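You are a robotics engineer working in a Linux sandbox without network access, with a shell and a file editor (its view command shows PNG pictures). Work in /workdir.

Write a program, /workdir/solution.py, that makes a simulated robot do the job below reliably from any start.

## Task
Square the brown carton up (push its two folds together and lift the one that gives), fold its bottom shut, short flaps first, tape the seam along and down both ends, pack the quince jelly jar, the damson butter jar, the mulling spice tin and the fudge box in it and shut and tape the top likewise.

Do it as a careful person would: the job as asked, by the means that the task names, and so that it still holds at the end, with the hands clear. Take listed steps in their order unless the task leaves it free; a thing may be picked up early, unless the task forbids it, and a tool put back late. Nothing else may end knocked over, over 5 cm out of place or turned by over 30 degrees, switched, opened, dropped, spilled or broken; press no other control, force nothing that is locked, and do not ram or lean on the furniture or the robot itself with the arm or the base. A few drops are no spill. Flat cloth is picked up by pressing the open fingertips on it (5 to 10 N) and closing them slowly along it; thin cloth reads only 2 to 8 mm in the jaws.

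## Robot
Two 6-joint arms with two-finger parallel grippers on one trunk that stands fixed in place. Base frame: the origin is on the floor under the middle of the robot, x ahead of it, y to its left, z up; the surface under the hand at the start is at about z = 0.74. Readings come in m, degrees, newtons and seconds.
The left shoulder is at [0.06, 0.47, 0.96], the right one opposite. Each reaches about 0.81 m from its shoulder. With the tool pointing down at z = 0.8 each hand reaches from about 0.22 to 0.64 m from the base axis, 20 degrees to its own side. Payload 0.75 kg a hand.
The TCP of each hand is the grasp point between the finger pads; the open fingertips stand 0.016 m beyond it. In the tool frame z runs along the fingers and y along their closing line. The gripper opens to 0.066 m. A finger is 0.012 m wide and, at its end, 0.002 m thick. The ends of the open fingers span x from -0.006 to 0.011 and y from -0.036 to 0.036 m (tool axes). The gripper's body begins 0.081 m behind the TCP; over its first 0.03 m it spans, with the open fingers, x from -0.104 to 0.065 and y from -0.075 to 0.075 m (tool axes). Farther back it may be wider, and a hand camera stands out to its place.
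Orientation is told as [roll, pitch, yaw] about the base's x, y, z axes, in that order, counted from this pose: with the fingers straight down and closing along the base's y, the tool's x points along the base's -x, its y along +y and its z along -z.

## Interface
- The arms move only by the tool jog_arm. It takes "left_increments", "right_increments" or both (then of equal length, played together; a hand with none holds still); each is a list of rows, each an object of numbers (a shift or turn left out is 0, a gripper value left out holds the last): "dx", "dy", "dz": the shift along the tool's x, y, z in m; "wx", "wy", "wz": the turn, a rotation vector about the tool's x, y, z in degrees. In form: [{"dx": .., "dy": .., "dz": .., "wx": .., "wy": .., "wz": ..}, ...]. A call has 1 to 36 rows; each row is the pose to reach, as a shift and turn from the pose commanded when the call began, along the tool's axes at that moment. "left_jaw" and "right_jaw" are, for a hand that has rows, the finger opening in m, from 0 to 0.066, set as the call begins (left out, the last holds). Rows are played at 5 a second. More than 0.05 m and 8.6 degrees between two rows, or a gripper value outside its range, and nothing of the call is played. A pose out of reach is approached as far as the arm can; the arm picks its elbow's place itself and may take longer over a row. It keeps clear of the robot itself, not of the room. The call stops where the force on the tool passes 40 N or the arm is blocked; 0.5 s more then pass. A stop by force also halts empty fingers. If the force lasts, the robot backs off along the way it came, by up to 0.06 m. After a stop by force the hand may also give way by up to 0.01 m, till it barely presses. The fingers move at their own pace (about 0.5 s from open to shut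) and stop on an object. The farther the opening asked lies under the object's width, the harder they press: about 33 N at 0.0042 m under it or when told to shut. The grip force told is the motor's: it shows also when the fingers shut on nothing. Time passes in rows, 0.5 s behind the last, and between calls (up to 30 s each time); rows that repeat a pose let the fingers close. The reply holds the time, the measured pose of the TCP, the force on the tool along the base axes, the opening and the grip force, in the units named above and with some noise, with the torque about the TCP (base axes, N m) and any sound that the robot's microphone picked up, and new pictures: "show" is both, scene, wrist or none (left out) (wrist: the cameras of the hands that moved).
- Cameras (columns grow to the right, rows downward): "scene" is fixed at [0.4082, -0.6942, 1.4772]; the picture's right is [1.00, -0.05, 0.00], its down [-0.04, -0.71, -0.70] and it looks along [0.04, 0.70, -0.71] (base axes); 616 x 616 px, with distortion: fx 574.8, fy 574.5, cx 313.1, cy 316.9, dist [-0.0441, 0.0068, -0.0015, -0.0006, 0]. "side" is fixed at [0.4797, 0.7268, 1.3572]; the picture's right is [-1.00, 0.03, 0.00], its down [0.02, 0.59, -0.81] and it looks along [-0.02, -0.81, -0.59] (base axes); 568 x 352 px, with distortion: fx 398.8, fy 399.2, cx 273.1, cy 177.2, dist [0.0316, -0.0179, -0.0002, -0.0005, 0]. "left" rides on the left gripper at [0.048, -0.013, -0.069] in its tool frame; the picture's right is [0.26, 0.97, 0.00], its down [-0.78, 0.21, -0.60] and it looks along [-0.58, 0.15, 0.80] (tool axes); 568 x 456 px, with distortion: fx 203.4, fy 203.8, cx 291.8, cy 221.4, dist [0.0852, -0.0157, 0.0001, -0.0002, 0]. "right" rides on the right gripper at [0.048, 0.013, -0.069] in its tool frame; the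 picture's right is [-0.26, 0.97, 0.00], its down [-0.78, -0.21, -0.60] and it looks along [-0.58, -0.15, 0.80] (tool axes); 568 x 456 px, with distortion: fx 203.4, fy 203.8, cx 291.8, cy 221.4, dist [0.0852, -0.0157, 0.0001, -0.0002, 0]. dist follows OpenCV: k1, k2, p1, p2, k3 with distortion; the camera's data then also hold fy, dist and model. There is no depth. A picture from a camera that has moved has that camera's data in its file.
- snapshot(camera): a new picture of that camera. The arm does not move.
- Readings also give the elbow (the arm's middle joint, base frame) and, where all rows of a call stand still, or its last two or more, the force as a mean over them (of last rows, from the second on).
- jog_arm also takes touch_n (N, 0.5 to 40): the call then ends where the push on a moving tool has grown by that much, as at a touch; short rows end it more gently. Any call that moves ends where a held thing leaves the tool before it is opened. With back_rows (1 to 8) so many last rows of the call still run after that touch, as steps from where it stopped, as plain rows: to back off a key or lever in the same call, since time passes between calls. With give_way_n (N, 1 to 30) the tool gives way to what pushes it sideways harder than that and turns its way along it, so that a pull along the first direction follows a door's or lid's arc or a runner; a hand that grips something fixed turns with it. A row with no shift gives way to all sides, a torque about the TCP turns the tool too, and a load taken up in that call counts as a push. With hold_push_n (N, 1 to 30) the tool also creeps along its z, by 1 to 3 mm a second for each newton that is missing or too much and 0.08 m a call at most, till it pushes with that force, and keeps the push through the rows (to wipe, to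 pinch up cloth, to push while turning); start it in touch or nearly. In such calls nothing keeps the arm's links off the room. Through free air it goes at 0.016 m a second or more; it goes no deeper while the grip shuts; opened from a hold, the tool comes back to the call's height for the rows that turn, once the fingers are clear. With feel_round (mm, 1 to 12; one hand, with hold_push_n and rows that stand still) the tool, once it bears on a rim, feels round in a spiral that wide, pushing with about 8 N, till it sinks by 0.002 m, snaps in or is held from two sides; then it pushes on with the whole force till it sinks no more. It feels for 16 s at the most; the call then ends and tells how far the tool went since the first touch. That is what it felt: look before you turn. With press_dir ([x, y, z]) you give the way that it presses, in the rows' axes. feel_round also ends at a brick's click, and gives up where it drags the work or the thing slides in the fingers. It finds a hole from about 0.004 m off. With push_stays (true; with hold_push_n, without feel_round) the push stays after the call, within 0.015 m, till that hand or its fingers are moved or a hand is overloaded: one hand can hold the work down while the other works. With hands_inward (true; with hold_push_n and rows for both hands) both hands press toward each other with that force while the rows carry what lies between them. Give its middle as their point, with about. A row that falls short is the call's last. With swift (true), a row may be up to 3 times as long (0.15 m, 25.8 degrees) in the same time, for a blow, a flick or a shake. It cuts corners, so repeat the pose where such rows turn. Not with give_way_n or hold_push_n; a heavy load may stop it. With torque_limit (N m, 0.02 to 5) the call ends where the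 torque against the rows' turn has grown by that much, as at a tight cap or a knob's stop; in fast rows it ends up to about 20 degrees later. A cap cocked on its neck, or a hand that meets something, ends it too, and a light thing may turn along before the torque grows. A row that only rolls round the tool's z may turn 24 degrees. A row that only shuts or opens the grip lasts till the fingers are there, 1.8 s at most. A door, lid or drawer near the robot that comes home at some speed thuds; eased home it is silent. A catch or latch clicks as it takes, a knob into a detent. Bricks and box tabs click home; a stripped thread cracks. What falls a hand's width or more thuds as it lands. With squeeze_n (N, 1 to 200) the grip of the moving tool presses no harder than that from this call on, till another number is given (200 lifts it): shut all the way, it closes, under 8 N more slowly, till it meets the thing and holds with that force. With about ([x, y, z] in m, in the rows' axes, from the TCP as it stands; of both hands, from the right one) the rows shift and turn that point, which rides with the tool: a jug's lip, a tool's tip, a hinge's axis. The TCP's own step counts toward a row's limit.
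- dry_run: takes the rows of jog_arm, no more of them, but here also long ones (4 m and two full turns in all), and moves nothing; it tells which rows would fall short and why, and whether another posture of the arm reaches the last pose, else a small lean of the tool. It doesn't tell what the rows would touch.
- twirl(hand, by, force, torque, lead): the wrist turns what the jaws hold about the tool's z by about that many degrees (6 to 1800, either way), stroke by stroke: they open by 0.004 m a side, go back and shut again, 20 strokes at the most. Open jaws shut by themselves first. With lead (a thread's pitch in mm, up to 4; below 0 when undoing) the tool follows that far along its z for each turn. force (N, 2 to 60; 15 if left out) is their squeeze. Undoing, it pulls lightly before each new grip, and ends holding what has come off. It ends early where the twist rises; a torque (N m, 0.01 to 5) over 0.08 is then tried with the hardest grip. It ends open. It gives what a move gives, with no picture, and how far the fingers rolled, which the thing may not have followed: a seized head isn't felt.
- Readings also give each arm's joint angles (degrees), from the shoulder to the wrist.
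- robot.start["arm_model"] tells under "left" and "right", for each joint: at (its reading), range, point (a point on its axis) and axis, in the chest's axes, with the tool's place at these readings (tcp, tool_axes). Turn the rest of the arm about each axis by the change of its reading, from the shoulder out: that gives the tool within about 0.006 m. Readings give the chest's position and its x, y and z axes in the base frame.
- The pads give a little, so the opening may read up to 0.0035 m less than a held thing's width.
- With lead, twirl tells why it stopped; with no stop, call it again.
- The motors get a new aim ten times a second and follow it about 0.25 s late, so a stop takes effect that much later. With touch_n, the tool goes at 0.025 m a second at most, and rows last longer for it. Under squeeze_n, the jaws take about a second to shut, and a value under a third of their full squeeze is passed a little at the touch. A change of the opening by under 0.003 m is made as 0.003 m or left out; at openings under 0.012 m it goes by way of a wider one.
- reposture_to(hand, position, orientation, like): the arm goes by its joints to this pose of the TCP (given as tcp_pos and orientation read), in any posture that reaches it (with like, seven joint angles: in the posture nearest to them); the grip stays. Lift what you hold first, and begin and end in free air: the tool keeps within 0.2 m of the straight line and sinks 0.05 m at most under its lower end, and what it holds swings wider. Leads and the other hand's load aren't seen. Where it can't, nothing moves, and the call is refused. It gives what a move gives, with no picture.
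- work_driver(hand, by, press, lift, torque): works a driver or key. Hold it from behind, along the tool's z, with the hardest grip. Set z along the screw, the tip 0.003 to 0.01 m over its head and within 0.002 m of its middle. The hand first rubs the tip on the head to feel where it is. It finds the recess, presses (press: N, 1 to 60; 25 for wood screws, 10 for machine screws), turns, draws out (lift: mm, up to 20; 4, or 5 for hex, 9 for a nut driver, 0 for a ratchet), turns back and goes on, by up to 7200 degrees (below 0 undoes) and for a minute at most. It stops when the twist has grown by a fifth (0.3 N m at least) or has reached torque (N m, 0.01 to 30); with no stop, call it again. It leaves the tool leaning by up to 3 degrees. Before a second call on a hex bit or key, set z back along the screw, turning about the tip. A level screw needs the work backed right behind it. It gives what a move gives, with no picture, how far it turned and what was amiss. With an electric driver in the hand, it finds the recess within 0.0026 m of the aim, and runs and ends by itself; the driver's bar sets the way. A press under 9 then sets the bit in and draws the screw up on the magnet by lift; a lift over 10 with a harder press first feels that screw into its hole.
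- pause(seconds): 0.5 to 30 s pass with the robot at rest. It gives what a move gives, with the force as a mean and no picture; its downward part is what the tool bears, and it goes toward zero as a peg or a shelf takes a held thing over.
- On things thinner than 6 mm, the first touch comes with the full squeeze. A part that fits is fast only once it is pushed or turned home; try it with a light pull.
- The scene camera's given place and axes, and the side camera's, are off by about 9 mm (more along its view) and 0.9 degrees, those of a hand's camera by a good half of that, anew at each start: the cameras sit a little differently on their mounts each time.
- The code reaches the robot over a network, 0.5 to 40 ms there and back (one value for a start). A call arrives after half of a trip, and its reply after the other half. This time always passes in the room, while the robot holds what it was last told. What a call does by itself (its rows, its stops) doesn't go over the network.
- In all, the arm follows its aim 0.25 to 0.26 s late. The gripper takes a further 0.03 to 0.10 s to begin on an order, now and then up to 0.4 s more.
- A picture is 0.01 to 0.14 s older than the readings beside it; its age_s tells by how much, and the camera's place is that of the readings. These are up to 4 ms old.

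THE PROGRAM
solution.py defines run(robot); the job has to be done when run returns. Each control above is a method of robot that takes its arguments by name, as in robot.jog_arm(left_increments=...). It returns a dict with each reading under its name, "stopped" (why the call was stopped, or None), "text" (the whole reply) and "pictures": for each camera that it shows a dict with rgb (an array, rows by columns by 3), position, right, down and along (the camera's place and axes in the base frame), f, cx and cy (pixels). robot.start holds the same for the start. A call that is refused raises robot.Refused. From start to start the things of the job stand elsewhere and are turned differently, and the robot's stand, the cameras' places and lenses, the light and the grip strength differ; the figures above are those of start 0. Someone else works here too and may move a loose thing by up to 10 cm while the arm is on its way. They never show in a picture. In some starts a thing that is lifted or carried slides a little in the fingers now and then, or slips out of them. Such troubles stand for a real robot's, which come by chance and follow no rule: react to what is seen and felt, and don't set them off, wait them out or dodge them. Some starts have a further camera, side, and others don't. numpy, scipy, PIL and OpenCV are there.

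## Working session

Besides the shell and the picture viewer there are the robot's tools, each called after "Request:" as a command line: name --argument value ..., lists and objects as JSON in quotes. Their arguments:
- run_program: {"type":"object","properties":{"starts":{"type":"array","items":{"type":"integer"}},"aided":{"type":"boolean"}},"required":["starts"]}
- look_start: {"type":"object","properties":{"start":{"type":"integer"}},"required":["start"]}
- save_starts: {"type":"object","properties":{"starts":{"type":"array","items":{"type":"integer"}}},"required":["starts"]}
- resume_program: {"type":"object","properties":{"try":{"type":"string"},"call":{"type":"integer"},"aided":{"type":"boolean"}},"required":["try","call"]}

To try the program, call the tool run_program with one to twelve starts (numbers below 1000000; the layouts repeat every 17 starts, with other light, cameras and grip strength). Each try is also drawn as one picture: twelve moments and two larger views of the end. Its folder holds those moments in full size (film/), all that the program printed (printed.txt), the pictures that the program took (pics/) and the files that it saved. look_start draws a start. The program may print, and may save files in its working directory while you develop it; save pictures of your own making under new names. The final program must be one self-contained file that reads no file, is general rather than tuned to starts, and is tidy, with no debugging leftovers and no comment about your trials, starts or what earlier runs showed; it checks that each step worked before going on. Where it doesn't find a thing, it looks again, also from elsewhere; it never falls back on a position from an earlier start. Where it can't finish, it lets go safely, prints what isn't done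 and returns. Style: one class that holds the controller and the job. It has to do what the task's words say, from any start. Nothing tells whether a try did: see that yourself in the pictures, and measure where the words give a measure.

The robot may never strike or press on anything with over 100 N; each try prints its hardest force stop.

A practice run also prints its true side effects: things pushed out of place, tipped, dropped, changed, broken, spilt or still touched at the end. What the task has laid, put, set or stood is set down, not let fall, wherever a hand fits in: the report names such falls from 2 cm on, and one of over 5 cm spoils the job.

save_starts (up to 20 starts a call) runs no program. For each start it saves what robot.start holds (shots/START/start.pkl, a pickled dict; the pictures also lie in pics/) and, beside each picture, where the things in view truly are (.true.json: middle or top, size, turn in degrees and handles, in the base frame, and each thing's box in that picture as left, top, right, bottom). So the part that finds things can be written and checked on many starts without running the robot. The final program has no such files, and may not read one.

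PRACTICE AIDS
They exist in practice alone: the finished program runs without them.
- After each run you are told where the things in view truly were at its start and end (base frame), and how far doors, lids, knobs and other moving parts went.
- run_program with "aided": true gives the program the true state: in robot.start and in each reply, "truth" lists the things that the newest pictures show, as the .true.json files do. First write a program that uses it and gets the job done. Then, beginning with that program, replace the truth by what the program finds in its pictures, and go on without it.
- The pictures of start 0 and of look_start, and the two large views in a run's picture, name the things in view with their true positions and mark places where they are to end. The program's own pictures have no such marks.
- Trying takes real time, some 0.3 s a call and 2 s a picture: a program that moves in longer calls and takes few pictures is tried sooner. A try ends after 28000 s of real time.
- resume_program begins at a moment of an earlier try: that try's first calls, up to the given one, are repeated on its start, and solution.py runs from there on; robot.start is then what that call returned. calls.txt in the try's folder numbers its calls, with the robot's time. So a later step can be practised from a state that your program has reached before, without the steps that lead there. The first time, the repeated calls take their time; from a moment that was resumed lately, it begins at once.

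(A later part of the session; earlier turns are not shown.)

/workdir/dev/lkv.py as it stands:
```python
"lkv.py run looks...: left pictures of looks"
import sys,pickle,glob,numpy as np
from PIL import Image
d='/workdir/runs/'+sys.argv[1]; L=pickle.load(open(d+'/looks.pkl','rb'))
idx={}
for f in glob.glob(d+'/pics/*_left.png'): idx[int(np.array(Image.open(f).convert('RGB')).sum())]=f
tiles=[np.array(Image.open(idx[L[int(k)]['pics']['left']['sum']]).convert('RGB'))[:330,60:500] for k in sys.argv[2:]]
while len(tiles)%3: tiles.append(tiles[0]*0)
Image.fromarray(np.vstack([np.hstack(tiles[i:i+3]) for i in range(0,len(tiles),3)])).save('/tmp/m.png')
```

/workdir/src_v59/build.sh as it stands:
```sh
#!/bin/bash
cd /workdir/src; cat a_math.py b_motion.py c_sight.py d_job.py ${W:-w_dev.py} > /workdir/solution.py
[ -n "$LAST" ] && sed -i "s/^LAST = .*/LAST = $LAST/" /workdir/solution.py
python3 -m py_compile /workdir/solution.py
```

```bash
cd /workdir/runs; for r in 090_start*; do echo "== $r"; grep -h "jar#\|BAD\|RETRY\|stood\|FAILED\|refine.* fal\|STOP" $r/out.txt | tr -s ' ' | sed -E 's/ refine#[0-9]+ fal\[[^]]*\]ERR/ r/; s/TRUE//; s/ stood .* (\[[^]]*\]) \[.*\] /stood /; s/ (qui|dam)\[[^]]*\]ERR\[[^]]*\] y0/ \1/; s/fal\[[^]]*\]ERR/fal/; s/ \[0\.[0-9]+, -?0\.[0-9]+,/ [/' | awk '/^ r\[|^stood/{printf "%s;",$0; p=1; next} {if(p) print ""; p=0; print}' | cut -c1-135; done
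```

```text
== 090_start613
 see#8 ag[41 81 13 38] 0.6s [ 376 -109] A-22 sk-4 fl[0 0 5 0] ERR[10 -3 0 -9][0 0 5 0] BAD
 jar#62 dam 0.80 fal[-4 2]-5 y96 0.91  [ 0.775] 89 -79.0
 r[1 4]-0 1.43; r[-1 5]-0 1.45; r[0 5]-0 1.40;stood 0 ;
 jar#72 dam 0.57 fal[3 2]4 y276 1.21  [ 0.775] 90 -88.0
 r[0 3]-0 1.29; r[-1 3]-0 1.18; r[2 3]-0 1.03;stood 0 ;
 jar#83 dam 0.80 fal[3 7]-4 y288 1.05  [ 0.775] 90 112.0
 r[-1 3]0 1.11; r[-1 5]0 1.20; r[3 7]-1 1.12;stood 0 ;
 jar#93 dam 0.60 fal[0 6]-5 y324 1.21  [ 0.775] 90 -31.0
 r[-4 2]-0 1.35; r[-4 2]-2 1.36; r[-4 1]-0 1.31;stood 0 ;
== 090_start614
 jar#65 dam 1.73 fal[-40 -77]75 y180 0.64  [ 0.784] 0 105.0
 jar#71 dam 1.76 fal[ 0 -13]-88 y300 0.59  [ 0.784] 0 28.0
 jar#77 dam 0.75 fal[3 7]-4 y324 1.29  [ 0.775] 90 -32.0
 r[-3 5]-1 1.62; r[-3 6]-1 1.36; r[-3 6]-2 1.35;stood 0 ;
 jar#88 dam 0.67 fal[1 3]6 y324 1.16  [ 0.775] 88 -42.0
 r[-5 -5]2 1.40; r[-6 -4]2 1.33; r[-8 -6]0 1.22;stood 0 ;
== 090_start615
 RETRY the spice tin slipped out of the fingers
 jar#51 qui 1.38 fal[ -15 -119]-82 y180 0.73  [ 0.784] 0 82.0
 jar#51 dam 1.74 fal[ 75 -114]-10 y72 0.63  [ 0.784] 0 82.0
 jar#63 qui 0.89 fal[5 3]7 y312 1.07  [ 0.775] 90 125.0
 jar#63 dam 1.71 fal[ 78 -95]-46 y36 0.84  [ 0.784] 0 82.0
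 r[3 1]1 1.05; r[-1 -1]-0 1.12; r[-1 -1]-0 1.04;stood 0 ;
 jar#80 qui 0.62 fal[-5 0]-2 y336 1.09  [ 0.775] 90 -22.0
 r[-6 -6]-4 1.27; r[-6 -6]-4 1.40; r[-7 -8]-4 1.18;stood 0 ;
 jar#90 qui 0.64 fal[-5 0]-4 y348 1.15  [ 0.775] 90 172.0
 r[-5 -6]-1 1.26; r[-5 -7]-1 1.21; r[-4 -9]-1 1.13;stood 0 ;
 jar#100 qui 0.60 fal[-7 -1]0 y204 0.71  [ 0.767] 90 -156.0
 BAD jar
 RETRY the quince jar is not in the jaws
 jar#107 qui 0.64 fal[-4 -4]0 y204 0.98  [ 0.767] 90 -156.0
 r[-3 -4]-3 1.30; r[-2 -5]-4 1.04; r[-3 -3]-4 1.02;
 RETRY the fallen quince jar slipped out of the fingers
 jar#114 qui 0.62 fal[-5 -3]2 y204 1.01  [ 0.767] 90 -158.0
 r[-2 -6]-4 1.32; r[-2 -6]-2 1.08; r[-3 -3]-4 0.99;stood 0 ;
== 090_start616
 RETRY the fingers do not get round the fudge box
 jar#40 qui 1.36 fal[-90 -71]-5 y96 0.93  [ 0.784] 0 -79.0
 jar#40 dam 1.67 fal[-98 17]-5 y96 0.94  [ 0.784] 0 -79.0
 jar#59 qui 0.95 fal[0 0]3 y24 1.08  [ 0.775] 90 21.0
 jar#59 dam 1.69 fal[-89 -2]-77 y24 0.77  [ 0.784] 0 -79.0
 r[ 1 -1]-2 1.33; r[ 1 -2]-2 1.38; r[ 2 -2]-2 1.28;stood 0 ;
 jar#75 qui 0.56 fal[1 2]-2 y312 0.88  [ 0.767] 90 -46.0
 r[0 2]-2 1.27; r[0 3]-2 1.13; r[1 3]-5 1.08;stood 0 ;
 jar#85 qui 1.26 fal[ 17 -11]-1 y48 0.51  [ 0.776] 0 49.0
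 RETRY the quince jar slipped out of the fingers
 jar#91 qui 1.28 fal[ 61 -179]-51 y180 0.52  [ 0.776] 0 51.0
== 090_start617
 jar#54 qui 0.88 fal[6 2]3 y348 1.00  [ 0.775] 90 -15.0
 jar#54 dam 1.46 fal[-47 41]84 y348 0.74  [ 0.784] 0 -96.0
 r[ 3 -3]2 1.04; r[ 2 -5]2 1.22; r[ 3 -7]2 1.09;stood 0 ;
 jar#70 qui 0.36 fal[14 2]15 y48 0.59  [ 0.767] 90 -147.0
 BAD jar
 RETRY the quince jar is not to be seen
 jar#75 qui 0.35 fal[14 2]15 y48 0.58  [ 0.767] 90 -147.0
 BAD jar
 RETRY the quince jar is not to be seen
 jar#80 qui 0.35 fal[14 2]15 y48 0.59  [ 0.767] 90 -147.0
 BAD jar
 RETRY the quince jar is not to be seen
 jar#85 qui 0.36 fal[14 2]15 y48 0.59  [ 0.767] 90 -147.0
 BAD jar
 RETRY the quince jar is not to be seen
 jar#90 qui 0.34 fal[14 2]15 y48 0.58  [ 0.767] 90 -147.0
 BAD jar
 RETRY the quince jar is not to be seen
 jar#95 qui 0.34 fal[14 2]15 y48 0.59  [ 0.767] 90 -147.0
 BAD jar
 RETRY the quince jar is not to be seen
 jar#100 qui 0.35 fal[14 2]15 y48 0.57  [ 0.767] 90 -147.0
 BAD jar
=== FAILED Traceback (most recent call last):
== 090_start624
 jar#57 qui 1.00 fal[0 5]5 y348 0.91  [ 0.775] 90 -17.0
 jar#57 dam 1.73 fal[ 93 -31]-23 y84 0.72  [ 0.784] 0 107.0
 r[ 0 -3]2 1.24; r[-1 -4]0 1.39; r[ 0 -5]2 1.22;
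 RETRY the fallen quince jar slipped out of the fingers
 jar#71 qui 0.48 fal[0 4]2 y348 1.01  [ 0.775] 90 -14.0
 r[ 0 -3]2 1.28; r[-1 -4]0 1.31; r[-1 -5]0 1.27;stood 0 ;
 jar#81 qui 1.41 fal[-121 -114]-81 y96 0.60  [ 0.784] 0 177.0
 jar#87 qui 0.50 fal[-4 2]-2 y0 0.90  [ 0.775] 90 2.0
 r[-2 -3]-2 1.27; r[-2 -4]-2 1.39; r[-2 -5]-2 1.31;stood 0 ;
 jar#97 qui 0.36 fal[4 5]2 y324 1.00  [ 0.775] 90 -38.0
 r[0 1]0 1.30; r[-1 0]2 1.07; r[0 0]5 1.04;
 RETRY the fallen quince jar slipped out of the fingers
 jar#103 qui 0.41 fal[3 5]2 y324 1.09  [ 0.775] 90 -38.0
 r[0 1]0 1.38; r[0 0]2 1.04; r[0 1]4 1.03;stood 0 ;
== 090_start625
=== FAILED ^^
== 090_start626
 jar#58 qui 0.94 fal[10 7]4 y324 0.97  [ 0.775] 90 140.0
 jar#58 dam 1.62 fal[ 86 -31]50 y324 0.86  [ 0.784] 0 94.0
 r[7 6]1 1.23; r[4 2]-0 1.15; r[5 5]-0 1.11;stood 0 ;
 jar#74 qui 1.02 fal[12 3]37 y288 0.49  [ 0.784] 0 71.0
 jar#80 qui 0.48 fal[-9 18]86 y84 0.63  [ 0.767] 90 178.0
 BAD jar
 RETRY the quince jar is not to be seen
 jar#85 qui 0.48 fal[-9 20]86 y84 0.63  [ 0.767] 90 178.0
 BAD jar
 RETRY the quince jar is not to be seen
 jar#90 qui 0.49 fal[-9 20]86 y84 0.63  [ 0.767] 90 178.0
 BAD jar
 RETRY the quince jar is not to be seen
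 jar#95 qui 0.47 fal[-9 18]86 y84 0.62  [ 0.767] 90 178.0
 BAD jar
 RETRY the quince jar is not to be seen
 jar#100 qui 0.47 fal[-9 20]86 y84 0.62  [ 0.767] 90 178.0
 BAD jar
 RETRY the quince jar is not to be seen
 jar#105 qui 0.48 fal[-9 20]86 y84 0.60  [ 0.767] 90 178.0
 BAD jar
=== FAILED Traceback (most recent call last):
== 090_start629
 RETRY the spice tin is no longer under the hand
 jar#50 qui 1.37 fal[-46 -56]-46 y228 0.83  [ 0.784] 0 -86.0
 jar#50 dam 1.65 fal[-46 34]-46 y228 0.74  [ 0.784] 0 -86.0
 jar#62 qui 1.53 fal[ 8 -5]-57 y0 0.56  [ 0.784] 0 -123.0
 jar#62 dam 1.60 fal[17 -1]2 y276 0.54  [ 0.784] 0 -86.0
 jar#68 qui 1.55 fal[-124 -196]-17 y0 0.67  [ 0.784] 0 17.0
 jar#68 dam 1.72 fal[-195 -164]86 y180 0.60  [ 0.784] 0 -86.0
 jar#74 qui 0.97 fal[2 3]-2 y336 1.04  [ 0.775] 90 -22.0
 jar#74 dam 1.68 fal[-80 87]62 y336 0.90  [ 0.784] 0 -86.0
 r[1 1]-2 1.28; r[0 0]-4 1.05; r[2 3]-2 1.06;stood 0 ;
 jar#90 qui 0.56 fal[0 2]-1 y348 1.09  [ 0.775] 90 169.0
 r[ 1 -2]-1 1.24; r[ 1 -3]0 1.30; r[ 2 -4]2 1.29;stood 0 ;
== 090_start636
 jar#54 qui 0.89 fal[-5 2]-71 y156 0.92  [ 0.773] 109 47.0
 jar#54 dam 1.57 fal[-128 -12]77 y156 0.75  [ 0.784] 0 -101.0
 r[-8 -7]-66 0.93; r[-9 -7]-68 0.97; r[-10 -9]-72 0.91;stood 0 ;
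 jar#70 qui 1.16 fal[19 -5]28 y72 0.66  [ 0.784] 0 -136.0
 jar#76 qui 0.53 fal[-1 1]-2 y24 1.10  [ 0.775] 90 -154.0
 r[-3 -2]-0 1.24; r[-3 -3]-0 1.23; r[-1 -3]-0 1.21;stood 0 ;
 jar#86 qui 0.82 fal[-2 -2]-3 y24 1.02  [ 0.775] 90 27.0
 r[-5 -2]-3 1.23; r[-3 -3]-2 1.29; r[-3 -4]-2 1.21;stood 0 ;
```

```bash
cd /workdir/runs; awk '/=== FAILED/{p=1} p' 090_start625/out.txt | cut -c1-160 | head -20; grep -v "pick:" 090_start625/out.txt | grep -B4 "=== FAILED" | sed -E 's/t=[0-9.]+ S\([^|]*//' | cut -c1-170; python3 ../dev/lkv.py 090_start617 68 69 71; cp /tmp/m.png /tmp/m1.png; python3 ../dev/lkv.py 090_start626 78 79 81; cp /tmp/m.png /tmp/m2.png;  python3 ../dev/lkv.py 090_start615 98 99 101; python3 -c "
from PIL import Image; import numpy as np
Image.fromarray(np.vstack([np.array(Image.open(f'/tmp/{n}.png')) for n in ('m1','m2','m')])).save('/tmp/m.png')"
```

```text
=== FAILED ^^
  File "solution.py", line 1037, in back_off
    self.move(**{hand: raised(pose, np.clip(0.96 - pose[0][2], 0.02, 0.14))})
    ~~~~~~~~~^^^^^^^^^^^^^^^^^^^^^^^^^^^^^^^^^^^^^^^^^^^^^^^^^^^^^^^^^^^^^^^^
  File "solution.py", line 2044, in move
    try: super().move(*a, **k)
         ~~~~~~~~~~~~^^^^^^^^^
  File "solution.py", line 560, in move
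    paths, planned, count = self.plan(targets, step, hold, swing)
                            ~~~~~~~~~^^^^^^^^^^^^^^^^^^^^^^^^^^^^
  File "solution.py", line 550, in plan
    planned = {hand: self.commands(hand, path) for hand, path in paths.items()}
                     ~~~~~~~~~~~~~^^^^^^^^^^^^
  File "solution.py", line 531, in commands
    following = self.reach(hand, pose, joints)
  File "solution.py", line 499, in reach
    raise RuntimeError(f'a place is out of the {hand} arm\'s reach')
RuntimeError: a place is out of the left arm's reach

[375] back_off:1035 t=447.5 S(341,-54,792) A0 t90 sk-1 F0 L-51 N-0 R-56 |r e=[-1 -1 -7] F=[-1  0  0] w=66 qui[479 167 775]t90
[368] tip:2213 |l e=[-1  2 -5] F=[-4  4  4] w=45 qui[513 176 831]t65
[369] tip:2214 |l e=[ 0  2 -4] F=[-4  5  4] w=66 qui[479 167 775]t90
[370] back_off:1035 |l e=[ 0  2 -4] F=[-5  4  5] w=66 qui[479 167 775]t90
[370] back_off:1037 |l e=[ 0  2 -4] F=[-5  4  5] w=66 qui[479 167 775]t90
=== FAILED ^^
```

View /tmp/m.png

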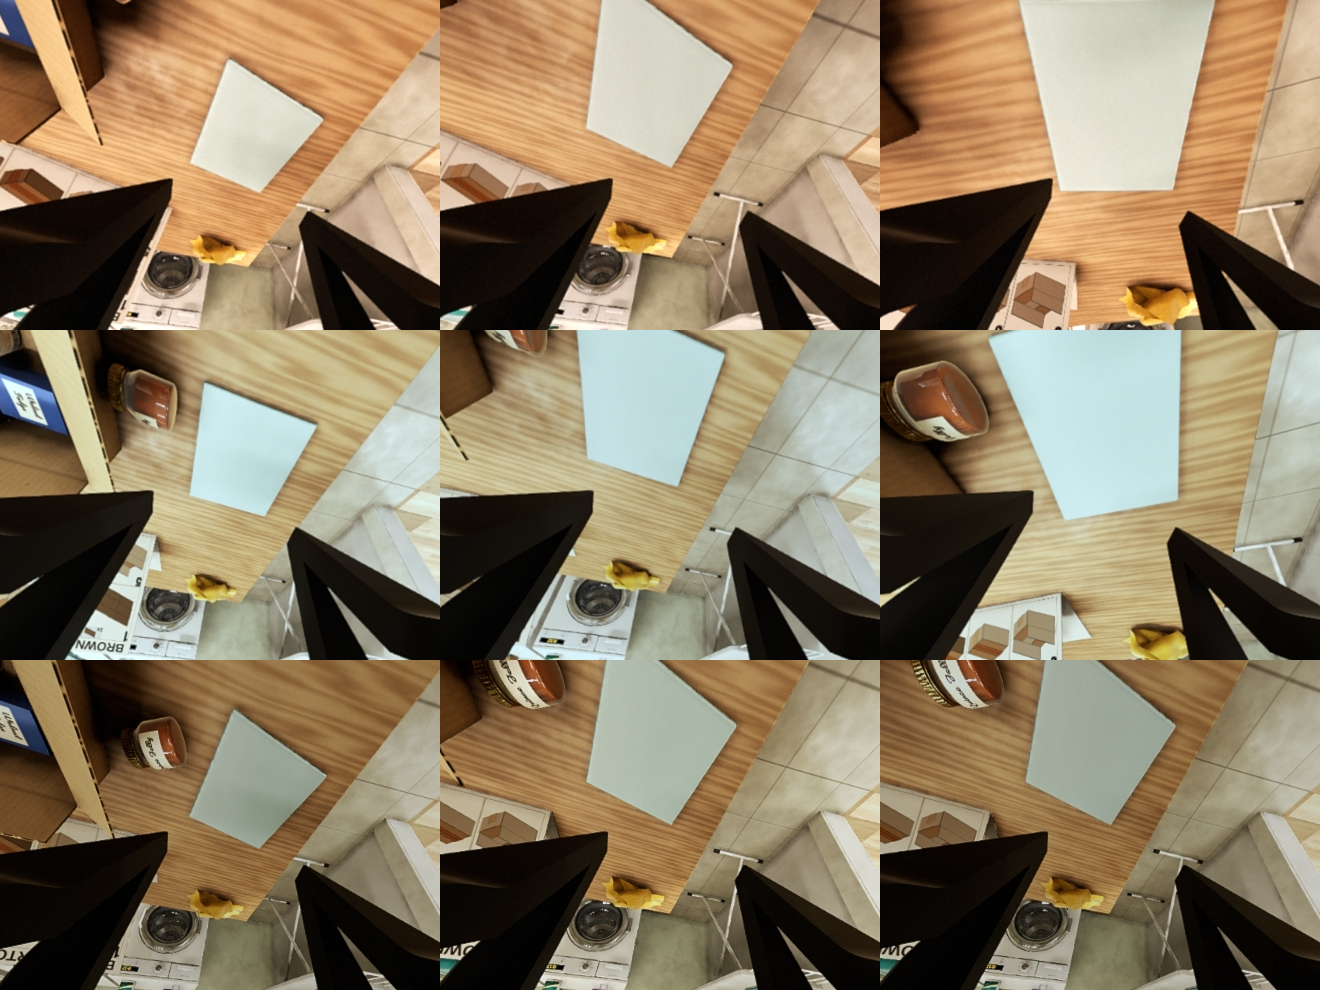

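```bash
cd /workdir/src; ls -la; wc -l *.py; cat build.sh; cat bx.sh
```

```text
total 204
drwxr-xr-x  2 agent agent  4096 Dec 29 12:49 .
drwxr-xr-x 16 agent agent  4096 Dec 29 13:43 ..
-rw-r--r--  1 agent agent 15265 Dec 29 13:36 a_eyes.py
-rw-r--r--  1 agent agent  7477 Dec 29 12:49 a_math.py
-rw-r--r--  1 agent agent 10319 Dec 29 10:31 b_motion.py
-rw-r--r--  1 agent agent   241 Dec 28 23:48 build.sh
-rw-r--r--  1 agent agent   458 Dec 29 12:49 bx.sh
-rw-r--r--  1 agent agent 20995 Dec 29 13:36 c_sight.py
-rw-r--r--  1 agent agent 51736 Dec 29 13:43 d_job.py
-rw-r--r--  1 agent agent   262 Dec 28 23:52 ed.py
-rw-r--r--  1 agent agent  9178 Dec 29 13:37 fake2.py
-rw-r--r--  1 agent agent   384 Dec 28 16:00 guns.json
-rw-r--r--  1 agent agent   829 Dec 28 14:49 t1.py
-rw-r--r--  1 agent agent   899 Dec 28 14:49 t2.py
-rw-r--r--  1 agent agent  1510 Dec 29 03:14 unused.py
-rw-r--r--  1 agent agent 12859 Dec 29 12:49 w_dev.py
-rw-r--r--  1 agent agent  2109 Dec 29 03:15 wrap.py
-rw-r--r--  1 agent agent  1516 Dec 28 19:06 x_flip.py
-rw-r--r--  1 agent agent  2192 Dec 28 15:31 x_pop.py
-rw-r--r--  1 agent agent   856 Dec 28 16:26 x_sh.py
-rw-r--r--  1 agent agent  3058 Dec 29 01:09 x_tape.py
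-rw-r--r--  1 agent agent  3438 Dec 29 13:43 x_tip.py
-rw-r--r--  1 agent agent   482 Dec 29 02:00 z_final.py
   269 a_eyes.py
   171 a_math.py
   193 b_motion.py
   352 c_sight.py
   963 d_job.py
     4 ed.py
   139 fake2.py
    14 t1.py
    11 t2.py
    24 unused.py
   245 w_dev.py
    31 wrap.py
    26 x_flip.py
    36 x_pop.py
    19 x_sh.py
    58 x_tape.py
    64 x_tip.py
    16 z_final.py
  2635 total
#!/bin/bash
cd /workdir/src; cat a_math.py a_eyes.py b_motion.py c_sight.py d_job.py ${W:-w_dev.py} > /workdir/solution.py
[ -n "$LAST" ] && sed -i "s/^LAST = .*/LAST = $LAST/" /workdir/solution.py
python3 -m py_compile /workdir/solution.py
#!/bin/bash
cd /workdir/src; cat a_math.py a_eyes.py b_motion.py c_sight.py d_job.py w_dev.py x_tip.py > /workdir/solution.py
sed -i "s/^LAST = .*/LAST = ${LAST:-12}/; s/^SEED = .*/SEED = ${SEED:-0}/" /workdir/solution.py
[ -n "$TIPS" ] && sed -i "s/^TIPS = .*/TIPS = {'quince jar': ${TIPS%,*}, 'damson jar': ${TIPS#*,}}/" /workdir/solution.py
[ -n "$FIX" ] && sed -i "s/^FIX = .*/FIX = $FIX/" /workdir/solution.py
python3 -m py_compile /workdir/solution.py
```

```bash
cd /workdir/src; cat d_job.py | sed -n 1,420p
```

```text
    # ---------------------------------------------------------------- places on the carton

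    def flat(self, along, across, height):
        """A point by the lying carton: along its tube and to the left of the panel that lies on the table."""
        return vec(*self.centre, 0) + rot_z(self.turn) @ vec(along, across, height)

    @property
    def opening(self):
        """The angle by which the lying carton's side walls have risen."""
        return 90 + self.skew if self.skew > -80 else 2

    def at(self, a, b, h):
        return vec(*self.centre, self.rim) + rot_z(self.turn) @ vec(a, b, h)

    def on_flap(self, side, angle, radius, along=0.0):
        """A point on the outside of a flap that is folded in by the angle."""
        hinge, drop = (0.108, 0.004) if side in (FAR, NEAR) else (0.0735, 0.0)
        return self.at(*rot_z(90 * side) @ vec(hinge - radius * sin(angle) + 0.002 * cos(angle), along,
                                               radius * cos(angle) + 0.002 * sin(angle) - drop))

    def lookout(self, hand):
        """A pose clear of the work from which the hand's camera sees the standing carton."""
        side = 1 if hand == 'left' else -1
        axes = aim(-55 * side, 42)
        return vec(*self.centre, self.rim) - 0.27 * axes[:, 2], axes

    # ---------------------------------------------------------------- the job

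    def attempt(self, action):
        """Runs an action and tells whether it went through."""
        try:
            action()
        except RuntimeError as trouble:
            print('Trying again, as', trouble)
            return False
        return True

    def retry(self, action, recover, tries=3):
        """Runs an action; after trouble it recovers and begins again."""
        for _ in range(tries - 1):
            if self.attempt(action):
                return
            recover()
        action()

    def back_off(self, hand):
        """Takes a hand straight up from the work; it opens first unless it holds something."""
        if not self.held[hand]:
            self.grip(hand, OPEN, squeeze_n=200)
        pose = self.pose(hand)
        self.move(**{hand: raised(pose, np.clip(0.96 - pose[0][2], 0.02, 0.14))})

    def way_off(self, hand):
        """A hand's way off the standing carton: back along its fingers and up over the flaps."""
        point, axes = self.pose(hand)
        point = point - 0.02 * axes[:, 2]
        return [(point, axes), (vec(*point[:2], max(point[2], self.rim + 0.11)), axes)]

    def stand_back(self):
        """Takes both hands off the standing carton and finds it afresh."""
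        self.move(**self.both(self.way_off))
        self.move(**self.both(self.lookout), swing=True)
        self.find_carton(shift=0.02, turn=8, shear=2)

    def survey(self):
        first = [self.view_of(name, self.robot.start['pictures'][name]) for name in self.cameras]
        self.move(left=(vec(0.34, 0.14, 1.04), aim(0, 14)), right=(vec(0.34, -0.4, 1.04), aim(0, 14)), swing=True)
        for hand in HANDS:
            self.repose(hand, self.goal[hand])
        second = self.shoot(*CAMERAS)
        for hand in HANDS:
            self.calibrate_mount([view for view in first + second if view['name'] == hand])
        self.centre = vec(0.42, -0.14)
        if not (self.see_carton(0.015, 4, 0.5, first, search=True)
                and self.see_carton(0.004, 1, 0.5, second, still=True)):
            self.find_carton(shift=0.02, shear=0.5)
        self.move(left=(self.flat(-0.06, 0.32, 1.02), aim(0, 18)), right=(self.flat(-0.02, -0.38, 1.02), aim(0, 20)))
        self.look_twice(lambda: self.see_goods([view for view in first + second if view['name'] != 'right']), 'goods')
        self.look_twice(lambda: self.see_gun(self.flat(0.05, -0.39, 0)[:2], 0.2), 'tape gun')
        self.board, ahead = self.middle_of_goods(), self.centre[0]
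        self.bottom_place = vec(max(0.36, ahead - 0.085), -0.108), -22
        self.turning_x = max(0.335, ahead - 0.1)
        self.top_place = vec(max(0.385, ahead - 0.08), -0.13), -31

    def room_to_goods(self):
        return min((place - self.centre) @ rot_z(self.turn)[:2, 1] for place, _ in self.goods.values()) - 0.113

    def centre_carton(self):
        """Drags the flat carton to where both hands have room beside it."""
        least = 0.15 + 0.263 - (self.centre - self.gun[0][:2]) @ rot_z(self.turn)[:2, 1]
        most = self.room_to_goods() - 0.2
        way = vec(np.clip(0.42 - self.centre[0], -0.05, 0.02),
                  np.clip(-0.14 - self.centre[1], least, most) if least < most else (least + most) / 2, 0)
        if np.linalg.norm(way) < 0.015:
            return
        point, axes = self.flat(0, -0.075, TABLE + 0.012), aim(self.turn + 90, 15)
        self.move(right=(point + vec(0, 0, 0.08), axes), right_jaw=OPEN, swing=True)
        self.move(right=(point + vec(0, 0, 0.014), axes))
        self.feel({'right': vec(0, 0, -0.004)}, 10)
        pressed = self.goal['right'][0] - vec(0, 0, 0.003)
        self.move(right=[(pressed, axes), (pressed + 1.1 * way + 0.008 * unit(way), axes)], step=0.01)
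        self.move(right=(self.goal['right'][0] + vec(0, -0.1, 0.2), axes))
        self.centre = self.centre + way[:2]
        self.find_carton(shear=0.5)

    def leave_flat_carton(self):
        self.back_off('right')
        self.find_carton(shift=0.02, shear=0.5)

    def square_up(self):
        crease_heights = (0.0015, 0.001), (0.0003, 0.002), (0.003, 0.0), (0.001, -0.001), (0.002, 0.003)
        for number, heights in enumerate(crease_heights):
            if self.opening < 8:
                self.retry(self.centre_carton, self.leave_flat_carton)
            if not self.attempt(lambda: self.push_folds(*heights) and self.raise_walls()):
                point, axes = self.pose('right')
                self.move(right=(point + rot_z(self.turn) @ vec(0, -0.08, 0.03), axes), step=0.015)
            self.move(left=raised(self.goal['left'], 0.1), right=raised(self.goal['right'], 0.1))
            self.move(left=(self.flat(-0.06, 0.15, 1.04), aim(self.turn - 60, 30)), swing=True,
                      right=(self.flat(-0.1, -0.22, 1.04), aim(self.turn + 50, 30)))
            self.find_carton(shift=0.015, shear=8)
            if self.opening > (55 if number < 2 else 40):
                return
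        raise RuntimeError('the carton does not open')

    def push_folds(self, left_height, right_height):
        """Pokes both folds at the height of their creases and lifts the right one; tells whether it gave."""
        _, inward, up = rot_z(self.turn).T
        left_axes, right_axes = aim(self.turn - 85, 35, -90), aim(self.turn + 90, 29)

        def beside(height):
            right_fold = -0.131 - 2 * HALF_WIDE * cos(self.opening)
            return {'left': (self.flat(-0.025, 0.126, TABLE + height), left_axes),
                    'right': (self.flat(-0.025, right_fold, TABLE + height + 0.005), right_axes)}

        self.move(**beside(0.08), left_jaw=0.0, right_jaw=0.0, swing=True)
        self.find_carton(shift=0.004, turn=1.5, shear=0.5 if self.opening < 8 else 2)
        self.move(**beside(0.016))
        if not self.feel({hand: -0.004 * up for hand in HANDS}, 14):
            raise RuntimeError('the table is not where it was seen')
        left, right = (self.pose(hand)[0] for hand in HANDS)
        right = right + right_height * up + max(0, 2 * HALF_WIDE * sin(self.opening) - 0.01) * up
        left = left + left_height * up
        self.move(left=(left, left_axes), right=(right, right_axes))
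        self.move(left=(left - 0.018 * inward, left_axes), right=(right + 0.012 * inward, right_axes), step=0.01)
        if self.lag('left')[2] > 0.003:
            self.move(left=raised(self.goal['left'], 0.001 - self.lag('left')[2]))
        for _ in range(12):
            self.move(right=(self.goal['right'][0] + 0.006 * inward, right_axes))
            press = -self.lag('right') @ inward
            slid = (self.pose('right')[0] - right) @ inward > 0.03 + press
            force = np.linalg.norm(self.reading['right_wrist_force'])
            if slid or press > (0.022 if self.opening < 8 else 0.005) or force > 30:
                break
        if slid:
            self.move(right=(self.goal['right'][0] - 0.03 * inward, right_axes))
            return False
        if self.opening >= 8:
            return True
        start, (was_left, was_right) = self.goal['right'][0], (self.pose(hand)[0] for hand in HANDS)
        arc = [(start + 0.35 * (sin(angle) * up + (1 - cos(angle)) * inward), right_axes) for angle in sweep(0, 12, 1)]
        self.move(right=arc)
        closer = np.linalg.norm(was_left - was_right) - np.linalg.norm(self.pose('left')[0] - self.pose('right')[0])
        if closer > 0.007 and self.pose('left')[0][2] < was_left[2] + 0.002:
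            return True
        self.move(right=arc[::-2] + [(start - 0.04 * inward, right_axes)])
        self.move(left=(left + 0.004 * up, left_axes))
        return False

    def raise_walls(self):
        """Swings the right fold over the left hand's fingertips, bending the creases past square."""
        turn, along, (_, inward, up) = self.turn, rot_z(self.turn)[:2, 0], rot_z(self.turn).T
        stop, fold = self.goal['left'][0], self.pose('right')[0] - 0.006 * self.pose('right')[1][:, 0]
        start = np.degrees(np.arcsin((fold[2] - self.pose('left')[0][2]) / (2 * HALF_WIDE)))
        hinge = fold + 0.152 * (cos(start) * inward - sin(start) * up)
        away = np.clip(0.24 - self.room_to_goods(), 0, 0.07)

        def shift(angle):
            return -away * np.clip((angle - 70) / 12, 0, 1) * inward

        def right_pose(angle):
            """The fingers lean over the rising fold and cover it like a roof, so that it cannot ride up."""
            axes = aim(turn + 90, np.interp(angle, (30, 50, 78, 105, 125), (29, 22, -14, -14, 8)))
            radius = np.interp(angle, (30, 50, 72, 88), (0.144, 0.147, 0.147, 0.15))
            depth = np.interp(angle, (72, 88), (0, 0.01))
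            corner = hinge + shift(angle) + radius * (sin(angle) * up - cos(angle) * inward)
            return corner + axes @ vec(0.006 + 0.3 * depth, 0, depth), axes

        def left_pose(angle):
            height = np.interp(angle, (30, 60, 75, 90, 105, 135), (0, 0.003, 0.02, 0.045, 0.05, 0.045))
            out = np.interp(angle, (30, 60), (0, 0.005)) - height * cos(angle) / sin(angle)
            return (stop + shift(angle) + height * up + out * inward,
                    aim(turn - 85, np.interp(angle, (75, 100), (35, 62)), np.interp(angle, (70, 86), (-90, 0))))

        def spring_back(angle):
            """Notes where the tube will lie when it is let go from this angle."""
            self.centre = (hinge + shift(angle) + HALF_LONG * inward)[:2] + (self.centre - hinge[:2]) @ along * along
            self.skew = max(angle - 68, 3) - 90

        for angles in (sweep(start, 70, 4)[1:], sweep(70, 86, 1.05)[1:], sweep(86, 116, 3.5)[1:]):
            self.move(right=[right_pose(angle) for angle in angles], left=[left_pose(angle) for angle in angles])
            if self.lag('right') @ inward < -0.02:
                raise RuntimeError('the walls do not rise')
            spring_back(angles[-1])
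        for angle in (121, 125, 129, 133, 137):
            self.move(right=right_pose(angle), left=left_pose(angle))
            if self.lag('right') @ (up - inward) > (0.009 if angle > 125 else 0.015):
                break
        spring_back(133)
        angles, axes = sweep(angle - 10, 88), right_pose(125)[1]
        back = [(right_pose(angle)[0], axes) for angle in angles]
        self.move(right=back + [(back[-1][0] - 0.105 * inward + 0.003 * up, axes)],
                  left=[left_pose(max(angle, 110)) for angle in angles])

    def on_roof(self, along, tilt, height):
        """The right hand's pose with the fingers round the lying tube's upper wall."""
        return (self.flat(along, -2 * HALF_WIDE * cos(self.opening) + 0.01,
                          TABLE + 0.005 + 2 * HALF_WIDE * sin(self.opening) + height), aim(self.turn, tilt, -90))

    def lift_tube(self):
        self.move(right=self.on_roof(-0.15, 50, 0.1), right_jaw=OPEN, swing=True)
        self.find_carton(shift=0.004, turn=1.5, shear=2)
        self.move(right=[self.on_roof(-0.145, 56, 0.012), self.on_roof(-0.1, 60, 0.012)], step=0.02)
        self.centre[0] = max(self.centre[0], 0.375)
        self.move(right=[self.on_roof(-0.06, 70, 0.012), self.on_roof(-0.033, 85, 0.008)], step=0.016)
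        self.take('right', 'carton', 0.001, 0.008)
        self.move(right=raised(self.goal['right'], 0.98 - self.goal['right'][0][2]))

    def leave_tube(self):
        """Draws the open fingers out of the lying tube and looks for it again."""
        self.release('right', OPEN)
        height = max(0.012, self.pose('right')[0][2] - self.on_roof(0, 0, 0)[0][2])
        self.move(right=[self.on_roof(-0.1, 60, height), self.on_roof(-0.145, 56, height),
                         self.on_roof(-0.15, 50, 0.12)])
        self.find_carton(shift=0.02, turn=8, shear=8)

    def stand_up(self):
        """Pinches the upper wall, stands the tube bottom up and shears it square."""
        self.retry(self.lift_tube, self.leave_tube)
        pitched = self.turn + 90
        self.centre, self.turn = self.bottom_place
        self.rim = RIM_UPSIDE_DOWN

        def hanging(azimuth, height):
            return self.at(0, 0, height) + rot_z(azimuth) @ vec(0, -HALF_WIDE, 0), aim(azimuth, 0)

        self.move(right=[(vec(0.45, -0.17, 0.99), aim(pitched, 0)), hanging(pitched + 25, 0.05),
                         hanging(180 + self.turn, 0.028)],
                  left=[(self.at(-0.2, 0.14, 0.15), aim(self.turn - 15, 35)),
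                        (self.at(-0.22, -0.01, 0.13), aim(self.turn, 50))], swing=True)
        self.move(right=hanging(180 + self.turn, -0.003), step=0.006, squeeze_n=6)
        self.feel({'right': vec(0, 0, -0.005)}, 10)
        self.move(right=raised(self.pose('right'), -0.004), squeeze_n=200)
        self.skew = -self.skew
        self.centre = self.at(-HALF_WIDE * sin(self.skew), HALF_WIDE * (1 - cos(self.skew)), 0)[:2]
        self.find_carton(shear=7)
        self.shear_square()
        self.release('right', 0.05)
        axes = aim(180 + self.turn, 0)
        self.move(right=[(self.at(0, 0.07, 0.04), lean(self.turn + 90, 8, axes)),
                         (self.at(0, 0.06, 0.1), lean(self.turn + 90, 18, axes)),
                         (self.at(0.02, 0, 0.14), lean(self.turn + 90, 15, aim(self.turn + 130, 0)))])

    def shear_square(self):
        """Pushes the near flap's end while the right hand holds the left wall, a little past square."""
        for depth in (-0.092, -0.078):
            axes = aim(self.turn, 50)
            self.centre = self.at(HALF_WIDE * sin(self.skew), HALF_WIDE * (cos(self.skew) - 1), 0)[:2]
            self.move(left=[(self.at(-0.2, -0.035, 0.07), axes), (self.at(-0.19, -0.035, 0.015), axes),
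                            (self.at(-0.15, -0.035, 0.015), axes)], left_jaw=0.0)
            self.move(left=(self.at(depth, -0.035, 0.015), axes), step=0.012)
            self.move(left=(self.at(-0.135, -0.035, 0.015), axes), step=0.006)
            self.move(left=[(self.at(-0.16, -0.035, 0.015), axes), (self.at(-0.19, -0.02, 0.08), axes)], left_jaw=0.04)
            self.skew = 5
            self.expect(NEAR, 0, 5)
            self.find_carton(shift=0.008, shear=6)
            if self.skew < 9:
                return

    def shut_flaps(self):
        def fold_all():
            self.find_carton(shift=0.008, shear=5)
            if self.flaps[RIGHT] < 25:  # once folded, the right flap keeps the short ones down
                self.fold_short_flaps()
            self.fold_left_flap()
            self.fold_right_flap()
            self.hold_seam()

        self.retry(fold_all, self.leave_flaps, 4)

    def leave_flaps(self):
        """Turns a pinched left flap back out of the short flaps' way, and takes both hands off."""
        if self.held['left']:
            self.move(left=[self.pinch(angle) for angle in sweep(20, -25, 8)])
            self.release('left', 0.04)
            self.move(left=[self.pinch(-15, 0.06), self.pinch(-10, 0.085, 0.03)])
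            self.flaps[LEFT] = -5
        self.free_right_fingers()
        self.move(**self.both(self.way_off))
        self.flaps[:], self.flap_doubt[:] = np.clip(self.flaps, (45, -30, 45, -30), (60, 30, 60, 30)), 20

    def fold_short_flaps(self):
        """Folds the far flap, which braces the tube, then the near one; the right hand's fingers end on both."""
        upright, left_axes = aim(self.turn, 0, -90), aim(self.turn, 50)

        def far(angle):
            """The sloping back of a finger bears on the flap's edge, which hardly pushes the carton."""
            axes = aim(self.turn, np.interp(angle, (65, 104), (40, 0)), -90)
            depth = np.interp(angle, (0, 55, 65), (0.035, 0.022, 0))
            edge = self.on_flap(FAR, angle, np.interp(angle, (55, 65), (FLAP, 0.052)))
            return edge + axes @ vec(0, -0.036 - 0.466 * depth, depth), axes

        def near(angle):
            return self.on_flap(NEAR, angle, np.interp(angle, (60, 100), (0.054, 0.045))), left_axes

        start = min(self.flaps[FAR], 40) - 12
        self.move(right=raised(far(start), 0.04), right_jaw=OPEN,
                  left=(self.at(-0.19, 0.03, 0.06), left_axes), left_jaw=0.04, swing=True)
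        self.find_carton(shift=0.004, turn=2)
        self.move(right=[far(angle) for angle in sweep(start, 104, 7)] + [(self.at(0.0785, 0, -0.021), upright)],
                  left=(self.at(-0.135, 0, -0.01), left_axes), step=0.02)
        self.move(left=[near(angle) for angle in sweep(min(self.flaps[NEAR], 40) - 20, 103)], step=0.02)
        self.move(right=[(self.at(*place), upright) for place in ((0.086, 0, 0), (0.086, 0, 0.07))])
        self.expect(FAR, 50, 12)
        self.expect(NEAR, 100, 6)
        self.see_carton(shear=4)
        upright = aim(self.turn, 0, -90)
        self.move(right=(self.at(0.04, -0.012, 0.062), upright))
        inside_right_flap = (0.019, -0.013, 0.034), (0.005, -0.013, 0.005), (0.003, -0.014, -0.012)
        aside = (0.002, -0.028, -0.02), (0.001, -0.028, -0.025)
        drag = 0.003 if self.rim == RIM_UPSIDE_DOWN else 0.0  # the empty carton slides along by so much
        self.move(right=[(self.at(a - drag, b, h), upright) for a, b, h in inside_right_flap + aside], step=0.012)
        self.move(left=(self.at(-0.17, 0, 0.06), left_axes))
        self.expect(FAR, 100, 8)

    def free_right_fingers(self):
        """Open fingers can lock between the short flaps as between barbs, so they close before they are drawn out."""
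        self.grip('right', 0.02)

    def pinch(self, angle, back=0.0, height=0.0):
        """The left hand's pose on the near end of the left flap."""
        return (self.on_flap(LEFT, angle, 0.054, 0.08 + back) + vec(0, 0, height),
                from_rotvec(rot_z(self.turn)[:, 0] * angle) @ aim(self.turn, 80))

    def push(self, hand, angle):
        """A hand's pose on the outside of the long flap on its side; it comes from below one that hangs out."""
        side = 1 if hand == 'left' else -1
        axes = aim(-80, 70) if hand == 'left' else aim(max(self.turn + 90, 68), 55)
        if angle < -30:
            b, h = (np.interp(angle, (-60, -30), ends) for ends in ((0.17, 0.105), (0, 0.03)))
            return self.at(-0.04, side * b, h), axes
        radius = np.interp(angle, (-30, 30, 90), (0.05, 0.056, 0.046))
        return self.on_flap(LEFT if side > 0 else RIGHT, angle, radius, 0.05 if side > 0 else -0.04), axes

    def on_left_flap(self, angle):
        return self.pinch(angle, 0, -0.005) if self.held['left'] else self.push('left', angle)

    def fold_left_flap(self):
        """Folds it far enough to keep the short flaps down."""
        for first, last in ((self.meet_left_flap(), 40), (46, 72)):
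            self.move(left=[self.on_left_flap(angle) for angle in sweep(first, last, 6)])
            if np.linalg.norm(self.lag('left')) > (0.018 if last == 40 else 0.03):
                raise RuntimeError('a short flap is in the way')
        for side, angle, doubt in ((FAR, 80, 10), (NEAR, 80, 10), (LEFT, 64, 8)):
            self.expect(side, angle, doubt)

    def meet_left_flap(self):
        """The empty carton's flap is pinched, as a push would shove the carton away; gives the angle to go on from."""
        if self.rim == RIM_UPRIGHT:
            start = max(self.flaps[LEFT] - 30, -60)
            self.move(left=[(self.at(-0.12, 0.16, 0.11), aim(-60, 45)), raised(self.push('left', start), 0.08)],
                      left_jaw=0.02, swing=True)
            self.see_carton(0.005, 2)
            return start
        self.move(left=self.pinch(self.flaps[LEFT], 0.085, 0.01), left_jaw=0.05, swing=True)
        self.see_carton(0.008, 4)
        self.move(left=[self.pinch(self.flaps[LEFT], 0.06), self.pinch(self.flaps[LEFT])])
        self.take('left', 'left flap', 0.001, 0.008)
        return self.flaps[LEFT]

    def fold_right_flap(self):
        """Pushes it over while the left hand holds the left one, and then holds it near the far end."""
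        start = max(self.flaps[RIGHT] - 30, -60)
        point, axes = self.push('right', start)
        self.free_right_fingers()
        self.move(right=(self.at(0.0, -0.035, 0.11), lean(self.turn + 90, 15, aim(self.turn, 0, -90))), swing=True)
        self.move(right=[(self.at(-0.02, -0.15, 0.11), aim(max(self.turn + 90, 72), 35)),
                         (point + rot_z(self.turn) @ vec(0, -0.02, 0), axes)], right_jaw=OPEN)
        self.see_carton(0.008, 4)
        self.expect(RIGHT, 90, 3)
        self.move(right=[self.push('right', angle) for angle in sweep(start, 95)])
        self.move(right=[(self.at(0.045, -0.032, h), axes) for h in (-0.004, -0.012)], right_jaw=0.03)

    def hold_seam(self):
        """Presses both long flaps down with the left hand's open fingers, one on each."""
        axes = aim(self.turn, 50)

        def push(angle):
            finger = self.on_flap(LEFT, angle, np.interp(angle, (50, 90), (0.055, 0.04)), 0.02)
            return finger - rot_z(self.turn) @ vec(0, 0.034, 0), axes

        if self.held['left']:
            self.held['left'] = None
            self.move(left=self.pinch(55), left_jaw=0.014, hold=1)
            self.move(left=[self.pinch(45, 0.07), self.pinch(30, 0.09, 0.05)])
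        else:
            self.move(left=[self.push('left', 40), raised(self.push('left', 0), 0.06)])
        self.move(left=(self.at(-0.13, 0.03, 0.11), axes), left_jaw=OPEN, swing=True)
        for side, angle, doubt in ((FAR, 92, 3), (NEAR, 92, 3), (LEFT, 30, 15)):
            self.expect(side, angle, doubt)
        self.see_carton(0.008, 4)
        start = self.flaps[LEFT] - 15
        self.move(left=[raised(push(start), 0.04)] + [push(angle) for angle in sweep(start, 90)]
                  + [(self.at(-0.02, 0, -0.035), axes)], step=0.02)
        self.move(right=(self.at(0.05, -0.07, 0.07), self.goal['right'][1]))
        self.move(right=self.lookout('right'), swing=True)
        self.check_shut()

    def check_shut(self):
```

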